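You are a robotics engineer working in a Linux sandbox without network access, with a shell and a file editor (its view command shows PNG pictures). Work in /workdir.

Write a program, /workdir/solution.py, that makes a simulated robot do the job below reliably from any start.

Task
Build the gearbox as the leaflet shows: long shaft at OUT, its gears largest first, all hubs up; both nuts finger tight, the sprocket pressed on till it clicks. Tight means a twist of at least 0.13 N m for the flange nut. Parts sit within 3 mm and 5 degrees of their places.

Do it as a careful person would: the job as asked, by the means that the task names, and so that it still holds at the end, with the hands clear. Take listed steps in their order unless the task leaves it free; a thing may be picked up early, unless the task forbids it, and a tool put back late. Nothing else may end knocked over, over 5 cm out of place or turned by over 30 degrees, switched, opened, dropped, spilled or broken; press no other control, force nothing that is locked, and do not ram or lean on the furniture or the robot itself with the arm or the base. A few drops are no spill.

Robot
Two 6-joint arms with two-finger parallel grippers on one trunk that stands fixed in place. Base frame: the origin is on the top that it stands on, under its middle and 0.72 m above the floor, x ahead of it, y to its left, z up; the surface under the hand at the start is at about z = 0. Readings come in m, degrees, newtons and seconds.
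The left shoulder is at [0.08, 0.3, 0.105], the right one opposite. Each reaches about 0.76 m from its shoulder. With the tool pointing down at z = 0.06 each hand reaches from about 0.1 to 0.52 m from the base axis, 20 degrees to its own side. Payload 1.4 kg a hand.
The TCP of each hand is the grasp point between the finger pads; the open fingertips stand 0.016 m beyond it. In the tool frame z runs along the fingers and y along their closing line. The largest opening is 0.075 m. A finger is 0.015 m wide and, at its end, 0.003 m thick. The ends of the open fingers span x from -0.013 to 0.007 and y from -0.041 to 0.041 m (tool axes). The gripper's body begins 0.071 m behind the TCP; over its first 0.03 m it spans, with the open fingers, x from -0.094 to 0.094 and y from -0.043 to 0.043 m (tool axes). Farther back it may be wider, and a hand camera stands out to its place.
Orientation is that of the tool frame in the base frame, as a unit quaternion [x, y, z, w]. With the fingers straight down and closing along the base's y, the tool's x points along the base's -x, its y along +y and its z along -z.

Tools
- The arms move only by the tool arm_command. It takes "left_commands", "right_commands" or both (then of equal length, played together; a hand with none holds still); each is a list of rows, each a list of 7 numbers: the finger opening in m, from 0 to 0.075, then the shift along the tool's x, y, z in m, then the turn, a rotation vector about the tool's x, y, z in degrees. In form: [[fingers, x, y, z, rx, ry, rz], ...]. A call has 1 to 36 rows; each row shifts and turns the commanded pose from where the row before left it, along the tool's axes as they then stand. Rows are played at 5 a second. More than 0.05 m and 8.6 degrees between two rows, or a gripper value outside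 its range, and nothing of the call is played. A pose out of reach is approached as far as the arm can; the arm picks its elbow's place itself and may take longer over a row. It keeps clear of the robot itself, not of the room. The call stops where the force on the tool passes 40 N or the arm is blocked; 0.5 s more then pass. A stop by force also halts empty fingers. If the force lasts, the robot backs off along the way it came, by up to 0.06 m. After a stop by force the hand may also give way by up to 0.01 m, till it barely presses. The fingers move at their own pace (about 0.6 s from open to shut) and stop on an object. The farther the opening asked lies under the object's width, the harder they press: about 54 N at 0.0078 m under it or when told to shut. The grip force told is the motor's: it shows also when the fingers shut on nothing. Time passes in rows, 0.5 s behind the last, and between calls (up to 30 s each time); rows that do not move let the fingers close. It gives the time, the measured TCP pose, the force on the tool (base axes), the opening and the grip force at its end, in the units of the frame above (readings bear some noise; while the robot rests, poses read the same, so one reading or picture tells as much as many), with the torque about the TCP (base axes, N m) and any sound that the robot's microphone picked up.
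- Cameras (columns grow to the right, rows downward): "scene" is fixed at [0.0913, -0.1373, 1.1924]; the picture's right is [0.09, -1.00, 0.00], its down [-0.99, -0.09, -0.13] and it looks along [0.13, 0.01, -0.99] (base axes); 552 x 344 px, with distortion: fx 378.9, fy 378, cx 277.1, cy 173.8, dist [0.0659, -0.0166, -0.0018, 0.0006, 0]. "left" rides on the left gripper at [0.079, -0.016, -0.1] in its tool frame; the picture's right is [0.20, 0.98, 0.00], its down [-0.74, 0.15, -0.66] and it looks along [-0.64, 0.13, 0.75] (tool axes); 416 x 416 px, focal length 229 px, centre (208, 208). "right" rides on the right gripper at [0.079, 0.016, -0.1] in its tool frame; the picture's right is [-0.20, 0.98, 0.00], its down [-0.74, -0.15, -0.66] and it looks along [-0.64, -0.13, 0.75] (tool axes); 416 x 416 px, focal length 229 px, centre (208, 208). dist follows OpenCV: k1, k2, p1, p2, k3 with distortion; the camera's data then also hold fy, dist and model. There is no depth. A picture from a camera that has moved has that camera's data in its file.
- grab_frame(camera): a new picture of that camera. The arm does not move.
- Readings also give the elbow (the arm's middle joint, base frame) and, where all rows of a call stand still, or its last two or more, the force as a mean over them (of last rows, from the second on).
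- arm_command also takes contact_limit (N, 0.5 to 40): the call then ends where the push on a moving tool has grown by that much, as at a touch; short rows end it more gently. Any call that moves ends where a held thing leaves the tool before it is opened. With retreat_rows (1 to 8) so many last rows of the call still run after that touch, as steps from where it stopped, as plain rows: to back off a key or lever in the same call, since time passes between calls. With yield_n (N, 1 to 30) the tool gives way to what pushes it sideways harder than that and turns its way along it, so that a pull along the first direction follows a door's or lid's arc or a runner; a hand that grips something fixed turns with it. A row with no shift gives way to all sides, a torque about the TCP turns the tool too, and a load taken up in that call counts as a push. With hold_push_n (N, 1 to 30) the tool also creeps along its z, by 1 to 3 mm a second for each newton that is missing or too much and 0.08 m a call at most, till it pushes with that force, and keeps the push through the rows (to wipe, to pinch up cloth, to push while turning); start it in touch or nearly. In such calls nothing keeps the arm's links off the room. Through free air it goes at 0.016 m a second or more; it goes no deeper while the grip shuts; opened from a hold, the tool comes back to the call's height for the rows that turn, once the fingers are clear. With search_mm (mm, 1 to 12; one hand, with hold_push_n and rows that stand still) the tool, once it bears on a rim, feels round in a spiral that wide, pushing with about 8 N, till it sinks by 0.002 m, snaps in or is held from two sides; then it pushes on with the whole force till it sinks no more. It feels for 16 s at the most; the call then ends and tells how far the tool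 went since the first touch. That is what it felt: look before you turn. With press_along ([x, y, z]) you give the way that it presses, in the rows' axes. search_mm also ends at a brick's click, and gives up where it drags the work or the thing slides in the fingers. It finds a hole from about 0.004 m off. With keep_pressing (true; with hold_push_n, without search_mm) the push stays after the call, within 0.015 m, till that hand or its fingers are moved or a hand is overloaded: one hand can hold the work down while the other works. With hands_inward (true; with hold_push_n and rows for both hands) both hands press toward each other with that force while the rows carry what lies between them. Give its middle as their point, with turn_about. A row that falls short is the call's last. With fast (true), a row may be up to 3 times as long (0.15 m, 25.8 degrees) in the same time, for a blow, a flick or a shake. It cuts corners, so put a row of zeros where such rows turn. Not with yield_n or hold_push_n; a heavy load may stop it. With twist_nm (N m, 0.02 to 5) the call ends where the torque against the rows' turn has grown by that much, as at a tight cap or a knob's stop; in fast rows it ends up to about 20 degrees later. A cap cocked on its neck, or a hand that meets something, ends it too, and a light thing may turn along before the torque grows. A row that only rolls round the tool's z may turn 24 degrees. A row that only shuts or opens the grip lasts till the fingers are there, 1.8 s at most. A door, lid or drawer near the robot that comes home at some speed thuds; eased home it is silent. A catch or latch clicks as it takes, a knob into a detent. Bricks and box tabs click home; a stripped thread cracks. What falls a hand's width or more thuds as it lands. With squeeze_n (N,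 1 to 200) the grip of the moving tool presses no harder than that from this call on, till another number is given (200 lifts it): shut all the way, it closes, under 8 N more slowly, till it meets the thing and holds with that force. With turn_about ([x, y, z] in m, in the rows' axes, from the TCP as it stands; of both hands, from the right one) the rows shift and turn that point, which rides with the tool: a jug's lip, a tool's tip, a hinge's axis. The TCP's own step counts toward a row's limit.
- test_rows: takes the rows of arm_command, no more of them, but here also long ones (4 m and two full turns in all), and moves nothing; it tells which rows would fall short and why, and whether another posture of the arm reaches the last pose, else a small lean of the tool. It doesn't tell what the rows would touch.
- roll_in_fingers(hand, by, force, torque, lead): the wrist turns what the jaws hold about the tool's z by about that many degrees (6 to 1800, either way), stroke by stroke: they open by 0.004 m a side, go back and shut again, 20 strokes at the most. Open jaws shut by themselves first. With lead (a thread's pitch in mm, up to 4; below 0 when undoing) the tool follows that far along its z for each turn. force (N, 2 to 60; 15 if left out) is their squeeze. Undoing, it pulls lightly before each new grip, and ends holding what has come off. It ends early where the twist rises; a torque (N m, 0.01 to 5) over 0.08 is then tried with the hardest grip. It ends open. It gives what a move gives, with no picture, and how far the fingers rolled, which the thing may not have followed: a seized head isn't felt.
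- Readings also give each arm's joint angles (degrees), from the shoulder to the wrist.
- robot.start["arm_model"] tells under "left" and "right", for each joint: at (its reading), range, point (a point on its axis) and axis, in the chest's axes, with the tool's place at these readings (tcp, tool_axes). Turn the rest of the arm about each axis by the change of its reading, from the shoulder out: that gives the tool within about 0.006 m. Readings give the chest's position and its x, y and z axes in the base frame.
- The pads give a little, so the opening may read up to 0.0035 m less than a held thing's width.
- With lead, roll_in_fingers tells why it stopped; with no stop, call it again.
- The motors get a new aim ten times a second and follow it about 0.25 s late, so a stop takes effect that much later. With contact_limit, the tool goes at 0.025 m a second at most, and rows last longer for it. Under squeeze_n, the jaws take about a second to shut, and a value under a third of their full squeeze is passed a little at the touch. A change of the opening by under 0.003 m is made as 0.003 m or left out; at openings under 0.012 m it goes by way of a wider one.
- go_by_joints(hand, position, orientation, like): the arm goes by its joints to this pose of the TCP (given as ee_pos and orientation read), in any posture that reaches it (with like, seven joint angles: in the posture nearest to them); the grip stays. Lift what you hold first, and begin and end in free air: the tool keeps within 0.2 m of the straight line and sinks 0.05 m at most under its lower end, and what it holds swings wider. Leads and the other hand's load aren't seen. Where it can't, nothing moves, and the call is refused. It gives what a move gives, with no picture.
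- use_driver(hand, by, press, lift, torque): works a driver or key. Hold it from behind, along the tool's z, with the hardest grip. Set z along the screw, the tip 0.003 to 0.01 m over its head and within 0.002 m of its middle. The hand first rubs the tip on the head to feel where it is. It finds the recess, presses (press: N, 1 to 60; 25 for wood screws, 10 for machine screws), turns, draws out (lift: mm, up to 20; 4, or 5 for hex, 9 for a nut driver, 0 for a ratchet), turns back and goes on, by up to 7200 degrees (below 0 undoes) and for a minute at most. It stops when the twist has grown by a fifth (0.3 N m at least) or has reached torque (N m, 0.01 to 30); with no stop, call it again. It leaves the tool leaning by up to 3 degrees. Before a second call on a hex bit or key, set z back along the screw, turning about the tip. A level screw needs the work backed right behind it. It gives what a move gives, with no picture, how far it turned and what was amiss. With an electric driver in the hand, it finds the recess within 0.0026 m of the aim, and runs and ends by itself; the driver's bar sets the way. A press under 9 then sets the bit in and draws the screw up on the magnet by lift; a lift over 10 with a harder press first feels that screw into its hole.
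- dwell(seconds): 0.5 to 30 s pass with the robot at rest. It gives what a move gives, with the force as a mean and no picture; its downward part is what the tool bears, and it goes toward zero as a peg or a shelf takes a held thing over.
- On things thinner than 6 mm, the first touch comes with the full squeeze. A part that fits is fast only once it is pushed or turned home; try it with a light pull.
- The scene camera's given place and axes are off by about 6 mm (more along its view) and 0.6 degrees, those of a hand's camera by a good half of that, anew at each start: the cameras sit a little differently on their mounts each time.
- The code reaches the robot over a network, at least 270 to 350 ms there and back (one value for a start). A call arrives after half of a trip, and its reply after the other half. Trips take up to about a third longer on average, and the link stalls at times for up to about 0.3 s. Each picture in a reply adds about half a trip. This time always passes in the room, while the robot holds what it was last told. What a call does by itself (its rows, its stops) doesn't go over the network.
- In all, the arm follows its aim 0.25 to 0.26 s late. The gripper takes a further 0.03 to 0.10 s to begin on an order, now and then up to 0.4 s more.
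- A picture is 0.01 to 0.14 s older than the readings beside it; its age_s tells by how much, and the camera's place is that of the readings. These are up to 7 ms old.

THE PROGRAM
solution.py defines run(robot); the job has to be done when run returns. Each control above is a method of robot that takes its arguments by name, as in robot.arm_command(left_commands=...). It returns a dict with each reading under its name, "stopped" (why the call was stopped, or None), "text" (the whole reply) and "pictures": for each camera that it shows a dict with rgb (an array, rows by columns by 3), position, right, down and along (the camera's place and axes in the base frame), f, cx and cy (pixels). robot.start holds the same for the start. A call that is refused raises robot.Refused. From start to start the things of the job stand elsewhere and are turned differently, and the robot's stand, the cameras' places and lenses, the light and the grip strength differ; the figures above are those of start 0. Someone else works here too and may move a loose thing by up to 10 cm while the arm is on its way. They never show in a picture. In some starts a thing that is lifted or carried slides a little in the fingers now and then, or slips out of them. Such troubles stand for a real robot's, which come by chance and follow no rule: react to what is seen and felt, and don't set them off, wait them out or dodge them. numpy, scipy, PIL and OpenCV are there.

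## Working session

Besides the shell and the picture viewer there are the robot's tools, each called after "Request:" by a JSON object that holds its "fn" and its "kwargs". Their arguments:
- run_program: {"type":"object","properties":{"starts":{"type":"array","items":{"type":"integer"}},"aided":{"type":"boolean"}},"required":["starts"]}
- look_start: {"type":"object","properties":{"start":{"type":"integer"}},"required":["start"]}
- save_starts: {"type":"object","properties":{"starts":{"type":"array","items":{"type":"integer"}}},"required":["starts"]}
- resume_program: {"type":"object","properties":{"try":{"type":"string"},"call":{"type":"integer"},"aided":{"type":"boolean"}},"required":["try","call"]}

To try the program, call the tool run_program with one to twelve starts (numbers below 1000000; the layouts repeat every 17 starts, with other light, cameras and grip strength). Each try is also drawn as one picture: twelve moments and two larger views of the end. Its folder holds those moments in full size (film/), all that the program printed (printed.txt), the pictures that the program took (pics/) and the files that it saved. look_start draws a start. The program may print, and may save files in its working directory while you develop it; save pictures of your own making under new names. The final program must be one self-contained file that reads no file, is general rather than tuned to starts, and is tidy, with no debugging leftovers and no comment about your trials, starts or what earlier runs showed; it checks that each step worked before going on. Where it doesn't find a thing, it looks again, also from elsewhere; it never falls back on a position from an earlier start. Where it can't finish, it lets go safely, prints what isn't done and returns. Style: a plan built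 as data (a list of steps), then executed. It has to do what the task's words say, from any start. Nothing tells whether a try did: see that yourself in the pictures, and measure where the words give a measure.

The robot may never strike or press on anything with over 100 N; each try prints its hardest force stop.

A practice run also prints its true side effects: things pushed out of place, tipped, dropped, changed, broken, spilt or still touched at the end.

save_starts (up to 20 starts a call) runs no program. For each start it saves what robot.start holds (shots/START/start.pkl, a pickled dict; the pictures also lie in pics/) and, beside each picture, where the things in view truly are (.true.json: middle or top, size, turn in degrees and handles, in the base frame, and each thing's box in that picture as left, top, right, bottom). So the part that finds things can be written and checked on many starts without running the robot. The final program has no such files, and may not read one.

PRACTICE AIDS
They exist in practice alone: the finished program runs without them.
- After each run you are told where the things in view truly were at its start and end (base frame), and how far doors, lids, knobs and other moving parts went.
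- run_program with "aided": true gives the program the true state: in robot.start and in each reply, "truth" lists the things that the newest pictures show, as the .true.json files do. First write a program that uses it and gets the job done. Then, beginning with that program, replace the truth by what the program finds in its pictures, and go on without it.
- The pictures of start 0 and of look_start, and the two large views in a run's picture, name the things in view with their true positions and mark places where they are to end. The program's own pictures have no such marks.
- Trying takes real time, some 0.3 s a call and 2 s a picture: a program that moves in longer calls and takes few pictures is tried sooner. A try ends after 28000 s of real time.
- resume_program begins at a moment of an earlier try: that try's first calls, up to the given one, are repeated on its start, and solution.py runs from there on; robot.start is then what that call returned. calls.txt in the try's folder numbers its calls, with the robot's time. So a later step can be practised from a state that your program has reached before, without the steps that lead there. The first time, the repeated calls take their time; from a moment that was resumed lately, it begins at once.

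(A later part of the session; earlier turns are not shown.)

Request:
{"fn": "resume_program", "kwargs": {"try": "011_start8", "call": 33, "aided": true}}

```text
start 8: the program ran to its end; ended at 576 s after 294 calls; force stops 0; side effects: none; picture: runs/012_start8/film.png
truly, at the start (base frame, m): ball bearing middle [0.516, 0.235, 0.006], turned -165.0 degrees; short input shaft middle [0.51, 0.388, 0.059], turned -90.0 degrees; ball bearing middle [0.404, 0.345, 0.006], turned -112.0 degrees; long output shaft middle [0.51, 0.332, 0.07], turned -90.0 degrees; small red-hubbed gear middle [0.225, 0.36, 0.01], turned -116.0 degrees; large red-hubbed gear middle [0.284, -0.083, 0.01], turned -109.0 degrees; small yellow-hubbed gear middle [0.351, 0.458, 0.01], turned -151.0 degrees; large yellow-hubbed gear middle [0.118, 0.013, 0.01], turned 79.0 degrees; large blue-hubbed gear middle [0.232, 0.447, 0.01], turned 46.0 degrees; small blue-hubbed gear middle [0.39, -0.068, 0.01], turned -39.0 degrees; large green-hubbed gear middle [0.306, 0.308, 0.01], turned -87.0 degrees; small green-hubbed gear middle [0.379, 0.014, 0.01], turned 134.0 degrees; bearing bridge middle [0.25, 0.132, 0.006], turned 82.0 degrees; flange nut middle [0.512, 0.111, 0.006], turned -123.0 degrees; flange nut middle [0.559, 0.127, 0.006], turned 4.0 degrees; drive sprocket middle [0.555, -0.238, 0.008], turned 158.0 degrees
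truly, at the end (base frame, m): ball bearing middle [0.395, 0.185, 0.022], turned -130.0 degrees; short input shaft middle [0.395, 0.185, 0.067], turned 152.0 degrees; long output shaft middle [0.395, 0.135, 0.078], turned -90.0 degrees; small red-hubbed gear middle [0.395, 0.185, 0.041], turned -125.0 degrees; large red-hubbed gear middle [0.395, 0.135, 0.041], turned -77.0 degrees; small yellow-hubbed gear middle [0.395, 0.185, 0.06], turned -152.0 degrees; large yellow-hubbed gear middle [0.395, 0.135, 0.06], turned 124.0 degrees; large blue-hubbed gear middle [0.395, 0.185, 0.079], turned -14.0 degrees; small blue-hubbed gear middle [0.395, 0.135, 0.079], turned -22.0 degrees; large green-hubbed gear middle [0.395, 0.185, 0.098], turned -117.0 degrees; small green-hubbed gear middle [0.395, 0.135, 0.107], turned -180.0 degrees; bearing bridge middle [0.25, 0.132, 0.006], turned 82.0 degrees; flange nut middle [0.512, 0.111, 0.006], turned -123.0 degrees; flange nut middle [0.559, 0.127, 0.006], turned 4.0 degrees; drive sprocket middle [0.555, -0.238, 0.008], turned 158.0 degrees; leaflet middle [0.688, 0.175, 0.133], turned -90.0 degrees
.189], 1, -22.0) [(array([  0.2,   0. ,  -0. ,   0.2, -25.1,  13.9]), ([0.395, 0.135, 0.078], [0.014, 0.142], 0, -90.0))]
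  look [True, None] [0.5 0.3 5.1] ([0.395, 0.135, 0.157], [0.147, 0.167], 1, -22.0)
   push to 134.7 None [  0.2   0.2 -23.5  -0.5 -25.6 133.8] [ 1.4 -1.3  0.2] 0.025 
   push to 93.8 None [  0.2   0.3 -23.4  -0.6 -24.9  94.3] [ 3.4 -0.4 -0.4] 0.025 
   push to 73.8 None [  0.1   0.1 -23.4  -0.8 -25.1  74. ] [ 1.5 -1.8 -0.5] 0.025 
  after [True] [  0.6   0.6   0.    0.1 -25.1  69.5] ([0.395, 0.135, 0.079], [0.069, 0.088], 0, -22.0)
== saved 271 small-blue-gear
large green gear fetched 0.025 -14.450899111954294 5.0 1.3826462752054038
  look [True, None] [   3.1   -3.5 -117.2    2.5   24.5  144.8] [ 2.9  0.1 27.9] ([0.395, 0.185, 0.155], [0.142, 0.167], 4, -117.0) [(array([ 0.1,  0.1, -0. ,  0.3, 24.8, 14.5]), ([0.395, 0.185, 0.067], [0.014, 0.12], 0, 152.0))]
  look [True, None] [ 0.6 -0.9  5.1] ([0.395, 0.184, 0.135], [0.126, 0.145], 0, -117.0)
  look [True, None] [ 0.7 -0.8  5.1] ([0.395, 0.184, 0.135], [0.126, 0.145], 0, -117.0)
  look [True, None] [ 0.6 -0.8  5.1] ([0.395, 0.184, 0.135], [0.126, 0.145], 0, -117.0)
   push to 113.2 None [   0.1    0.6 -117.1    0.3   25.6  112.7] [ 0.9 -0.3 -1.7] 0.025 
   push to 106.7 None [   0.1    0.6 -117.     0.6   25.6  106.1] [ 2.  -1.5 -2.8] 0.025 
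   push to 82.7 None [   0.4    0.  -117.     0.2   25.6   88. ] [ 1.3 -2.1  1.8] 0.025 
  after [True] [-0.4 -0.2 -0.   0.3 25.  88.8] ([0.395, 0.185, 0.098], [0.088, 0.107], 0, -117.0)
== saved 297 large-green-gear
small green gear fetched 0.025 -29.445564991571658 10.0 1.4811486347319016
  look [True, None] [ -3.2   2.5 178.7   1.3 -29.1 166. ] [ 3.5 -0.1 28.5] ([0.396, 0.131, 0.175], [0.163, 0.186], 4, 180.0) [(array([ -0. ,  -0.1,  -0. ,   0.2, -25.1,  14. ]), ([0.395, 0.135, 0.078], [0.014, 0.142], 0, -90.0))]
  look [True, None] [ 0.9 -0.3  3.8] ([0.396, 0.135, 0.155], [0.144, 0.165], 2, -180.0)
  look [True, None] [0.5 0.6 3.9] ([0.395, 0.136, 0.155], [0.144, 0.165], 2, -180.0)
  look [True, None] [0.8 0.3 5.3] ([0.395, 0.136, 0.156], [0.146, 0.167], 2, 180.0)
   push to 134.8 None [ -0.2   0.3 179.   -1.1 -25.  136.1] [ 4.3 -2.5  1.4] 0.025 
   push to 110.8 None [ -2.2   1.3 179.   -0.7 -26.  122.5] [-0.5  0.6  2.1] 0.025 
   push to 90.8 None [ -1.    0.9 179.1  -0.9 -25.1  97.6] [ 2.1 -1.   2.7] 0.025 
  after [True] [  2.    2.    0.    0.6 -25.3  96.4] ([0.395, 0.135, 0.107], [0.097, 0.117], 2, -180.0)
== saved 327 small-green-gear
```

```bash
cd /workdir; grep -v '^  look' runs/012_start8/printed.txt | cut -c1-200 | head -80
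```

```text
bearing fetched 0.0335 -29.94976092561861 0.0 0.24140601071757467
TROUBLE the left arm was stopped: stopped in row 6 (left hand): the held thing left the tool; the commanded pose is now the measured one
relocate [{'name': 'ball bearing', 'centre': [0.517, 0.24, 0.006], 'size': [0.035, 0.035, 0.011], 'yaw': -158.0, 'tilt': 0, 'foot_top_z': [0.0, 0.011]}]
bearing fetched 0.0335 -29.769071359437007 0.0 0.2387892050022894
   push to 17.5 None [  -0.1   -0.2 -128.3    0.1   25.    20.2] [ 0.7  0.  -0.7] 0.0335 
   push to 13.7 None [   0.1   -0.1 -128.3    0.4   25.    19.7] [ 1.9 -0.2  3.4] 0.0335 
  after [True] [-0.2  0.2 -0.  -0.1 24.8 16.8] ([0.395, 0.185, 0.022], [0.016, 0.027], 0, -130.0)
== saved 73 bearing
short shaft fetched 0.014 -14.633703626699797 0.0 0.05543260640017536
   push to 20.2 None [ -0.3  -0.1 150.    0.1  24.9  22.7] [ 1.4 -1.1 -1.7] 0.014 
   push to 7.7 None [ -0.9  -0.  150.1  -0.1  23.5  16.9] [ 1.4 -0.1  2.6] 0.014 
  after [True] [-0.3  0.1  0.   0.  24.9 13.9] ([0.395, 0.185, 0.067], [0.014, 0.12], 0, 152.0)
== saved 99 short-shaft
long shaft fetched 0.014 0.3965742917953499 10.0 0.5759241322650467
   push to 20.2 None [  0.3  -0.1 -89.9   0.4 -24.7  22.3] [ 0.4  0.  -0.7] 0.014 
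   push to 7.7 None [  0.4  -0.4 -89.8   0.5 -24.4  14.1] [ 2.3 -1.   1.7] 0.014 
  after [True] [  0.1  -0.1   0.    0.1 -25.   14.1] ([0.395, 0.135, 0.078], [0.014, 0.142], 0, -89.0)
== saved 123 long-shaft
large red gear fetched 0.025 -29.58295142070999 10.0 1.5252455893012733
   push to 134.9 None [ -0.2   0.5 -78.7  -0.6 -25.5 133.8] [ 1.8 -0.9 -0.6] 0.025 
   push to 67.7 None [ -0.1   0.4 -78.5  -1.2 -25.1  67.8] [ 2.2 -1.  -1.5] 0.025 
   push to 47.7 None [ -0.1   0.  -78.6  -1.1 -25.7  50.2] [ 1.7 -1.  -0.4] 0.025 
  after [True] [  0.2   0.1  -0.    0.4 -25.2  31.3] ([0.395, 0.135, 0.041], [0.031, 0.05], 0, -77.0)
== saved 145 large-red-gear
small red gear fetched 0.0242 30.4807629591764 5.0 3.3192858094429556
   push to 113.1 None [  -0.     0.  -131.3   -0.6   24.2  114. ] [ 1.8 -0.5  0.1] 0.0242 
   push to 67.7 None [   0.1    0.  -131.4   -0.9   24.9   70.5] [ 1.2 -0.7  0. ] 0.0242 
   push to 47.7 None [   0.3   -0.3 -131.1   -1.    24.6   52.3] [ 0.6  0.4 -0.4] 0.0242 
  after [True] [ 0.3  0.1  0.   0.1 24.9 31.9] ([0.395, 0.185, 0.041], [0.031, 0.05], 0, -125.0)
== saved 176 small-red-gear
large yellow gear fetched 0.0254 -29.521750929137887 10.0 1.511344056866442
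   push to 135.0 None [  0.3  -0.1 123.8   0.5 -25.9 132.4] [ 1.9 -0.7 -0.9] 0.0254 
   push to 68.7 None [  0.4  -0.1 123.9   0.1 -25.5  66.1] [ 2.4 -1.4 -1.8] 0.0254 
   push to 44.7 None [ -0.1  -0.1 123.8  -0.1 -25.8  49.4] [ 2.1 -1.9  2.9] 0.0254 
  after [True] [ -0.2  -0.7   0.   -0.1 -25.   50.8] ([0.395, 0.135, 0.06], [0.05, 0.069], 0, 126.0)
== saved 198 large-yellow-gear
small yellow gear fetched 0.025 30.517572850014933 0.0 2.524704526109538
   push to 113.2 None [  -0.8    0.  -150.8   -0.9   24.3  115. ] [1.4 0.3 0.3] 0.025 
   push to 74.7 None [  -0.4   -0.1 -150.8   -1.2   24.6   76.5] [ 1.7 -0.3  0.4] 0.025 
   push to 54.7 None [  -0.1   -0.5 -150.8   -1.5   23.9   58. ] [-0.3  0.1 -0.3] 0.025 
  after [True] [ 1.6 -1.2  0.  -0.4 24.8 53. ] ([0.395, 0.185, 0.06], [0.05, 0.069], 0, -152.0)
== saved 227 small-yellow-gear
large blue gear fetched 0.0254 -14.485972799694656 5.0 1.439734408053084
   push to 113.2 None [  0.3  -0.  -13.8  -0.   25.  113.8] [ 1.3 -0.7 -1.2] 0.0254 
   push to 87.7 None [  0.5   0.1 -13.8  -0.1  24.8  86.5] [ 3.5 -1.4 -1.2] 0.0254 
   push to 63.7 None [  0.3  -0.2 -13.8  -0.   25.2  68.8] [ 3.8 -0.3  2.4] 0.0254 
  after [True] [ 0.2  0.2  0.   0.2 25.  69.7] ([0.395, 0.185, 0.079], [0.069, 0.088], 0, -14.0)
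== saved 249 large-blue-gear
small blue gear fetched 0.025 -29.44650170395279 14.999999999999998 1.6463406559292795
   push to 134.7 None [  0.2   0.2 -23.5  -0.5 -25.6 133.8] [ 1.4 -1.3  0.2] 0.025 
   push to 93.8 None [  0.2   0.3 -23.4  -0.6 -24.9  94.3] [ 3.4 -0.4 -0.4] 0.025 
   push to 73.8 None [  0.1   0.1 -23.4  -0.8 -25.1  74. ] [ 1.5 -1.8 -0.5] 0.025 
  after [True] [  0.6   0.6   0.    0.1 -25.1  69.5] ([0.395, 0.135, 0.079], [0.069, 0.088], 0, -22.0)
== saved 271 small-blue-gear
large green gear fetched 0.025 -14.450899111954294 5.0 1.3826462752054038
   push to 113.2 None [   0.1    0.6 -117.1    0.3   25.6  112.7] [ 0.9 -0.3 -1.7] 0.025 
   push to 106.7 None [   0.1    0.6 -117.     0.6   25.6  106.1] [ 2.  -1.5 -2.8] 0.025 
   push to 82.7 None [   0.4    0.  -117.     0.2   25.6   88. ] [ 1.3 -2.1  1.8] 0.025 
  after [True] [-0.4 -0.2 -0.   0.3 25.  88.8] ([0.395, 0.185, 0.098], [0.088, 0.107], 0, -117.0)
== saved 297 large-green-gear
small green gear fetched 0.025 -29.445564991571658 10.0 1.4811486347319016
   push to 134.8 None [ -0.2   0.3 179.   -1.1 -25.  136.1] [ 4.3 -2.5  1.4] 0.025 
   push to 110.8 None [ -2.2   1.3 179.   -0.7 -26.  122.5] [-0.5  0.6  2.1] 0.025 
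   push to 90.8 None [ -1.    0.9 179.1  -0.9 -25.1  97.6] [ 2.1 -1.   2.7] 0.025 
  after [True] [  2.    2.    0.    0.6 -25.3  96.4] ([0.395, 0.135, 0.107], [0.097, 0.117], 2, -180.0)
== saved 327 small-green-gear
```

```bash
cd /workdir; wc -l src/*.py dev/*.py; ls runs
```

```text
   175 src/a_geometry.py
   213 src/b_shapes.py
   175 src/c_vision.py
   153 src/d_belief.py
   122 src/e_arm.py
   135 src/f_room.py
   199 src/g_handling.py
    68 dev/ba.py
    29 dev/base0.py
    50 dev/base1.py
     5 dev/build.py
    59 dev/common.py
  1172 dev/core.py
    71 dev/dims.py
    52 dev/ffit.py
    89 dev/hfit.py
    18 dev/kin0.py
    18 dev/m2.py
    15 dev/m3.py
    47 dev/meas.py
    10 dev/t1.py
    10 dev/t2.py
    48 dev/t3.py
    11 dev/t4.py
    19 dev/t5.py
     7 dev/t6.py
    24 dev/u.py
    36 dev/x1.py
    42 dev/x2.py
    30 dev/x3.py
    33 dev/x4.py
    12 dev/x5.py
    90 dev/xh.py
  3237 total
002_start1
003_start3
004_start5
005_start8
006_start4
007_start8
008_start8
009_start8
010_start8
011_start8
012_start8
```

```bash
cd /workdir; cat src/a_geometry.py src/b_shapes.py
```

```text
"""Builds the gearbox of the leaflet with a two-armed robot.

The arms' readings are degrees off, so every picture of a hand camera is matched
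against outline models of the fingers, the housing and the parts. One Kalman
filter learns from these matches where the things are and how each arm errs, and
all moves are planned in the true frame that results. The job itself is the
list PLAN at the end of the file.
"""
import itertools
from dataclasses import dataclass
from typing import Callable

import cv2
import numpy as np
from scipy.spatial.transform import Rotation

MM = 1e-3
DEG = np.pi / 180
SIDES = ("left", "right")
X, Y, Z = np.eye(3)
DOWN = np.diag([-1.0, 1.0, -1.0])


class Trouble(Exception):
    """A step did not work as it should."""


# ------------------------------------------------------------------ geometry

def turn(vector):
    """Rotation matrix of a rotation vector."""
    return cv2.Rodrigues(np.asarray(vector, float))[0]


def turn_vector(matrix):
    return Rotation.from_matrix(matrix).as_rotvec()


def frame(axes=np.eye(3), origin=(0, 0, 0)):
    pose = np.eye(4)
    pose[:3, :3], pose[:3, 3] = axes, origin
    return pose


def inverse(pose):
    return frame(pose[:3, :3].T, -pose[:3, :3].T @ pose[:3, 3])


def carry(pose, points):
    return np.asarray(points) @ pose[:3, :3].T + pose[:3, 3]


def shifted(pose, shift):
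    return frame(pose[:3, :3], pose[:3, 3] + shift)


def twisted(pose, twist):
    """The pose turned about its own origin and shifted, both in its parent's axes."""
    return frame(turn(twist[:3]) @ pose[:3, :3], pose[:3, 3] + twist[3:])


def twist_between(first, second):
    return np.r_[turn_vector(second[:3, :3] @ first[:3, :3].T), second[:3, 3] - first[:3, 3]]


def between(first, second, count):
    """Evenly spaced poses after the first, up to the second."""
    twist = twist_between(first, second)
    return [twisted(first, twist * step / count) for step in range(1, count + 1)]


def upright(position, yaw=0.0):
    return frame(turn(yaw * Z), position)


def tool_axes(yaw, tilt):
    """Fingers down, then tilted about their level closing line toward the heading yaw."""
    return turn(yaw * Z) @ turn(-tilt * Y) @ DOWN


def heading(vector):
    return np.arctan2(vector[1], vector[0])


def level(yaw):
    return np.array([np.cos(yaw), np.sin(yaw), 0.0])


def wrap(angle, period=2 * np.pi):
    return (angle + period / 2) % period - period / 2


def length(vectors):
    return np.linalg.norm(vectors, axis=-1)


def lean_of(pose):
    return np.arccos(np.clip(pose[2, 2], -1, 1))


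def lever(offset):
    """Takes a twist about one point to the twist about the point that far from it."""
    matrix = np.eye(6)
    matrix[3:, :3] = np.cross(np.eye(3), offset).T
    return matrix


def both_parts(axes):
    return np.kron(np.eye(2), axes)


class Linkage:
    """Kinematics of one arm; its joints are swing, shoulder, elbow, pitch, lean and roll."""

    MOVING = [0, 1, 3, 4, 5, 6]
    AXES = np.array([Z, Y, Y, Y, X, Z])
    SQUARE = np.array([0, 0, 90, 90, 90, 0]) * DEG
    MASSES = np.array([1.4, 1.0, 0.4, 0.4, 0.9])

    def __init__(self, start, side):
        model = start["arm_model"][side]
        points, axes, at, ranges = (np.array(model[key], float)[self.MOVING] for key in ("point", "axis", "at", "range"))
        moved, spots, self.signs = frame(origin=start["chest position"]), [], np.ones(6)
        for joint in range(6):
            spots.append(carry(moved, points[joint]))
            self.signs[joint] = np.sign(moved[:3, :3] @ axes[joint] @ self.AXES[joint])
            spin = turn(axes[joint] / length(axes[joint]) * (self.SQUARE[joint] - at[joint] * DEG))
            moved = moved @ frame(spin, points[joint] - spin @ points[joint])
        base, shoulder, elbow, pitch, lean, roll = spots
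        wrist = np.array([roll[0], base[1], lean[2]])
        self.base = np.array([base[0], base[1], shoulder[2]])
        chain = [self.base, shoulder, elbow, pitch, wrist, wrist, carry(moved, model["tcp"])]
        self.links = np.diff(chain, axis=0) * [1, 0, 1]
        self.limits = np.sort((ranges * DEG - self.SQUARE[:, None]) * self.signs[:, None])
        self.straight = -np.arctan2(self.links[2, 0], self.links[2, 2])

    def from_reading(self, degrees):
        return (np.array(degrees)[self.MOVING] * DEG - self.SQUARE) * self.signs

    def forward(self, joints):
        """The tool's pose, the joints' places followed by the TCP, and the joints' axes."""
        axes, spots, hinges = np.eye(3), [self.base], []
        for angle, axis, link in zip(joints, self.AXES, self.links):
            hinges.append(axes @ axis)
            axes = axes @ turn(angle * axis)
            spots.append(spots[-1] + axes @ link)
        return frame(axes @ DOWN, spots[-1]), np.array(spots), np.array(hinges)

    def solve(self, pose):
        """The joints for a pose, with the arm stretched toward it if it is too far."""
        axes = pose[:3, :3] @ DOWN
        wrist = pose[:3, 3] - axes @ self.links[5] - self.base
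        swing = heading(wrist)
        rest = turn(-swing * Z) @ axes
        slope = np.arctan2(rest[0, 2], rest[2, 2])
        out, _, up = np.array([length(wrist[:2]), 0, wrist[2]]) - self.links[0] - turn(slope * Y) @ self.links[3]
        upper, fore, span = length(self.links[1]), length(self.links[2]), np.hypot(out, up)
        bend = np.arccos(np.clip((span ** 2 - upper ** 2 - fore ** 2) / (2 * upper * fore), -1, 1))
        shoulder = np.arctan2(out, up) - np.arctan2(fore * np.sin(bend), upper + fore * np.cos(bend))
        elbow = bend + self.straight
        return np.array([swing, shoulder, elbow, slope - shoulder - elbow,
                         -np.arcsin(np.clip(rest[1, 2], -1, 1)), np.arctan2(rest[1, 0], rest[1, 1])])

    def slack(self, joints):
        """The least angle left to a joint's end or to the stretched arm."""
        ends = np.minimum(joints - self.limits[:, 0], self.limits[:, 1] - joints)
        return min(ends.min(), (joints[2] - self.straight - 8 * DEG) / 3)

    def loads(self, spots, hinges):
        """The torque of the arm's own weight about each joint."""
        middles = np.array([(spots[1] + spots[2]) / 2, (spots[2] + spots[3]) / 2, spots[3], spots[4],
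                            spots[5] - hinges[5] * 0.075 + 0.15 * (spots[6] - spots[5] + hinges[5] * 0.166)])
        arms = np.cross(middles[None] - spots[:6, None], -9.81 * Z * self.MASSES[:, None])
        borne = np.arange(1, 6)[None] >= np.arange(6)[:, None]
        return np.einsum("jmk,jm,jk->j", arms, borne, hinges)


# -------------------------------------------------------------------- shapes
# Shapes are given in mm, with the origin in the middle of the thing's foot. An edge
# point is a row: place, tangent, outward normal, and the contrast (inside minus outside,
# in brightness, red over green and blue over yellow; last, as a bright line).

LIGHT, DARK = np.array([1.0, 0, 0, 0]), np.array([-1.0, 0, 0, 0])
STEEL, RIDGE = np.array([0, 0, 1.5, 0]), np.array([0, 0, 0, 1.0])
BRASS, BRONZE = np.array([0, 0, -0.7, 0]), np.array([0, 0.3, -0.5, 0])
TINTS = {"red": np.array([0, 0.6, 0, 0]), "yellow": np.array([0.2, 0, -0.5, 0]),
         "blue": np.array([0, -0.2, 0.6, 0]), "green": np.array([0, -0.7, 0, 0])}

SEAT_Y, SEAT_TOP, SEAT_FLOOR = 25, 24.8, 16.5
POST_Y, POST_TOP, STUD_TOP = 88, 110, 137.5
BEARING_TALL, GEAR_TALL, TEETH_TALL, HUB = 11, 19, 11, 13.1
SHAFT_PIN, COLLAR_TOP, SHAFT_RADIUS = 14, 16.5, 7.5
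BRIDGE_TALL, NUT_TALL, FLANGE_TALL, NUT_FLAT = 12, 12, 2, 7.5
SPROCKET_TALL, SPROCKET_DISC, SPROCKET_HUB = 15, 5, 13
RACK_Y, RACK_TOP, RACK_HALF = 28, 19, (20, 50)
LEAFLET_HALF, LEAFLET_TALL, LEAFLET_LEAN = 210, 265, 27 * DEG


def edge_rows(places, tangents, normals, contrast):
    places = np.asarray(places, float) * MM
    return np.hstack([np.broadcast_to(part, (len(places), np.shape(part)[-1]))
                      for part in (places, tangents, normals, contrast)])


def circle(middle, radius, contrast, eye=None, facing=(-1, 1)):
    """A level circle; with an eye, only the arc whose normal faces it within these cosines."""
    angles = np.linspace(0, 2 * np.pi, int(np.clip(2.6 * radius, 16, 48)), endpoint=False)
    normals = np.c_[np.cos(angles), np.sin(angles), 0 * angles]
    if eye is not None:
        sight = eye - middle - radius * normals
        cosine = (normals * sight).sum(1) / length(sight)
        normals = normals[(cosine >= facing[0]) & (cosine <= facing[1])]
    return edge_rows(middle + radius * normals, np.cross(Z, normals), normals, contrast)


def line(first, second, outward, contrast, spacing=3.0):
    span = np.subtract(second, first)
    count = max(1, round(length(span) / spacing))
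    return edge_rows(first + np.outer((np.arange(count) + 0.5) / count, span), span / length(span), outward, contrast)


def flanks(foot, top, radii, contrast, eye):
    """The two side lines of an upright cone."""
    sight = (eye - foot) * [1, 1, 0]
    radius = radii[0] + (radii[1] - radii[0]) * (eye[2] - foot[2]) / (top - foot[2])
    spread = np.arccos(np.clip(radius / length(sight), -1, 1))
    normals = [level(heading(sight) + sign * spread) for sign in (1, -1)]
    return np.vstack([line(foot + radii[0] * normal, foot + (top - foot[2]) * Z + radii[1] * normal, normal, contrast)
                      for normal in normals])


def drum(foot, top, radius, contrast, eye):
    """The outline of an upright cylinder."""
    return np.vstack([circle(foot * [1, 1, 0] + top * Z, radius, contrast, eye, (-1, 0.05)),
                      circle(foot, radius, contrast, eye, (0.05, 1)), flanks(foot, top, (radius, radius), contrast, eye)])


def prism(corners, foot, top, contrast, eye, spacing=3.0):
    """The outline of an upright prism whose corners run anticlockwise."""
    rows = []
    for first, second in zip(corners, np.roll(corners, -1, 0)):
        normal = np.cross(second - first, Z) / length(second - first)
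        height = foot if normal @ (eye - first) > 0 else top
        if height is not None:
            rows.append(line(first + height * Z, second + height * Z, normal, contrast, spacing))
    return np.vstack(rows) if rows else np.zeros((0, 13))


RIM = [np.array([59, 0, 29.2])] + [59 * level(angle) + [0, 45, 29.2] for angle in np.linspace(0, np.pi / 2, 5)]


def housing_edges(eye):
    rows = []
    for sign in (1, -1):
        seat, post = sign * SEAT_Y * Y, sign * POST_Y * Y
        rows += [circle(seat + SEAT_TOP * Z, 23.3, LIGHT), circle(seat + SEAT_TOP * Z, 17.8, DARK, eye, (-1, 0.05)),
                 circle(seat + SEAT_FLOOR * Z, 11.7, DARK, eye, (-1, 0.2)),
                 flanks(post + 40 * Z, POST_TOP, (14.6, 11.8), DARK, eye),
                 circle(post + POST_TOP * Z, 11.8, STEEL, eye, (-1, 0)),
                 circle(post + STUD_TOP * Z, 4.2, STEEL, eye, (-1, 0.05))]
        for end in (1, -1):
            corners = [corner * [end, sign, 1] for corner in RIM]
            rows += [line(first, second, [end, sign, 0], RIDGE) for first, second in zip(corners, corners[1:])]
            rows.append(line(seat + [28 * end, 0, 18], seat + [48 * end, 0, 18], Y, RIDGE))
            if end * eye[0] > 40:
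                rows.append(circle(np.array([63.7 * end, 78.2 * sign, 16.2]), 5, DARK, eye, (-1, 0.05)))
    return np.vstack(rows)


def rack_edges(eye):
    corners = np.array([[1, -1, 0], [1, 1, 0], [-1, 1, 0], [-1, -1, 0]]) * [*RACK_HALF, 0]
    return prism(corners, 0, RACK_TOP, 2 * BRONZE, eye)


def leaflet_edges(eye):
    foot, rise = LEAFLET_HALF * Y, LEAFLET_TALL * (Z + np.tan(LEAFLET_LEAN) * X)
    return np.vstack([line(first, second, outward, LIGHT + STEEL / 2, 10) for first, second, outward in
                      ((-foot, foot, -rise), (foot, foot + rise, Y), (-foot, rise - foot, -Y))])


def bearing_edges(eye):
    top = BEARING_TALL * Z
    return np.vstack([circle(top, 14.45, DARK), circle(top, 11.05, LIGHT), circle(top, 17.2, STEEL, eye, (-1, 0))])


def shaft_edges(tall):
    def edges(eye):
        return np.vstack([circle(COLLAR_TOP * Z, 12.3, STEEL), circle((tall - 1.5) * Z, 7.1, STEEL)])
    return edges


def gear_edges(colour):
    def edges(eye):
        return np.vstack([drum(TEETH_TALL * Z, GEAR_TALL, HUB, TINTS[colour], eye), circle(GEAR_TALL * Z, 8.85, -TINTS[colour])])
    return edges


def bridge_edges(eye):
    rows = []
    for sign in (1, -1):
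        bush, hole = sign * SEAT_Y * Y + BRIDGE_TALL * Z, sign * POST_Y * Y + BRIDGE_TALL * Z
        rows += [circle(bush, 11.1, BRONZE), circle(hole, 5.5, DARK),
                 line([19 * sign, -80, BRIDGE_TALL], [19 * sign, 80, BRIDGE_TALL], sign * X, STEEL + 0.3 * LIGHT, 5)]
    return np.vstack(rows)


def nut_edges(eye):
    corners = np.array([level(angle) for angle in np.arange(30, 390, 60) * DEG]) * NUT_FLAT / np.cos(30 * DEG)
    return np.vstack([circle(0 * Z, 10.5, BRASS, eye, (0, 1)), circle(FLANGE_TALL * Z, 10.5, BRASS, eye, (-0.3, 0)),
                      circle(NUT_TALL * Z, 4.6, DARK), prism(corners, None, NUT_TALL, BRASS, eye, 2.0)])


def sprocket_edges(eye):
    rows = [circle(SPROCKET_TALL * Z, 7.7, DARK, eye, (-1, -0.1)), circle(SPROCKET_TALL * Z, SPROCKET_HUB, LIGHT, eye, (0.1, 1))]
    for angle in np.arange(0, 360, 30) * DEG:
        for middle, radius, bearing in ((0 * Z, 26, angle + 15 * DEG), (24.5 * level(angle), -4.2, angle - 50 * DEG),
                                        (24.5 * level(angle), -4.2, angle), (24.5 * level(angle), -4.2, angle + 50 * DEG)):
            normal = level(bearing)
            place = middle + radius * normal
            height = 0 if normal @ (eye - place) > 0 else SPROCKET_DISC
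            rows.append(edge_rows([place + height * Z], np.cross(Z, normal), normal, DARK))
    return np.vstack(rows)


FINGER_Z = np.array([13.6, 12, 4, -4, -12, -24, -36, -46, -71])
FINGER_INNER = np.array([-0.2, -0.1, 0.3, 0.7, 1.1, 1.7, 2.3, 2.8, 4.0])
FINGER_OUTER = np.array([2.6, 3.0, 4.4, 5.9, 7.1, 11.9, 16.9, 21.0, 30.0])
FINGER_BACK = np.array([5.0, -3.6, -12.9, -20.7, -27.5, -37.9, -48.2, -56.2, -90.0])
FINGER_FRONT = 7.0


def finger_lines(width, sign):
    """A finger's front outer, front inner and back inner edge in the tool's frame."""
    front, inner, outer = 0 * FINGER_Z + FINGER_FRONT, width / 2 + FINGER_INNER, width / 2 + FINGER_OUTER
    return np.c_[front, sign * outer, FINGER_Z], np.c_[front, sign * inner, FINGER_Z], np.c_[FINGER_BACK, sign * inner, FINGER_Z]


def finger_edges(width):
    def edges(eye):
        rows = []
        for sign in (1, -1):
            outer, front, back = finger_lines(width, sign)
            rows.append(line(outer[0], front[0], X + Z, DARK, 1.0))
            for corners, normal in ((outer[:-1], sign * Y), (back[1:-2], -sign * Y)):
                rows += [line(first, second, normal, DARK) for first, second in zip(corners, corners[1:])]
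        return np.vstack(rows)
    return edges


@dataclass(frozen=True)
class Shape:
    """solids are upright cylinders (x, y, radius, foot, top); period is the turn that leaves it the same."""
    edges: Callable
    solids: tuple = ()
    period: float = 0.0

    @property
    def tall(self):
        return max(solid[4] for solid in self.solids) * MM


def shaft_shape(tall):
    return Shape(shaft_edges(tall), ((0, 0, SHAFT_RADIUS, 0, tall - 1.5), (0, 0, 12, SHAFT_PIN, COLLAR_TOP)))


def gear_shape(colour, teeth):
    return Shape(gear_edges(colour), ((0, 0, 1.25 * (teeth + 2), 0, TEETH_TALL), (0, 0, HUB, TEETH_TALL, GEAR_TALL)))


TEETH = {"small red gear": 14, "large red gear": 26, "small yellow gear": 16, "large yellow gear": 24,
         "small blue gear": 17, "large blue gear": 23, "small green gear": 15, "large green gear": 25}
POSTS = tuple(solid for y in (POST_Y, -POST_Y)
              for solid in ((0, y, 14.5, 0, 60), (0, y, 12.5, 60, POST_TOP), (0, y, 5, POST_TOP, STUD_TOP)))
WALL = tuple((x * end, y * sign, 5, 0, 28.5) for first, second in zip(RIM, RIM[1:]) for end in (1, -1) for sign in (1, -1)
             for x, y in line(first, second, X, RIDGE, 11)[:, :2] / MM)
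FLOOR = tuple((0, y, 56, 0, 14) for y in (-45, 0, 45)) + tuple((x, y, 11, 0, 14) for x in (-64, 64) for y in (-78, 78))
SHAPES = {
    "housing": Shape(housing_edges, POSTS + WALL + FLOOR, np.pi),
    "leaflet": Shape(leaflet_edges),
    "rack": Shape(rack_edges, tuple((0, y, 20, 0, RACK_TOP) for y in range(-36, 37, 18)), np.pi),
    "bearing": Shape(bearing_edges, ((0, 0, 17.5, 0, BEARING_TALL),)),
    "long shaft": shaft_shape(128),
    "short shaft": shaft_shape(106),
    "bridge": Shape(bridge_edges, tuple((0, y, 19, 0, BRIDGE_TALL) for y in range(-85, 86, 17)), np.pi),
    "nut": Shape(nut_edges, ((0, 0, 10.5, 0, FLANGE_TALL), (0, 0, NUT_FLAT, FLANGE_TALL, NUT_TALL)), 60 * DEG),
    "sprocket": Shape(sprocket_edges, ((0, 0, 26, 0, SPROCKET_DISC), (0, 0, SPROCKET_HUB, SPROCKET_DISC, SPROCKET_TALL)), 30 * DEG),
    **{name: gear_shape(name.split()[1], teeth) for name, teeth in TEETH.items()},
}
```

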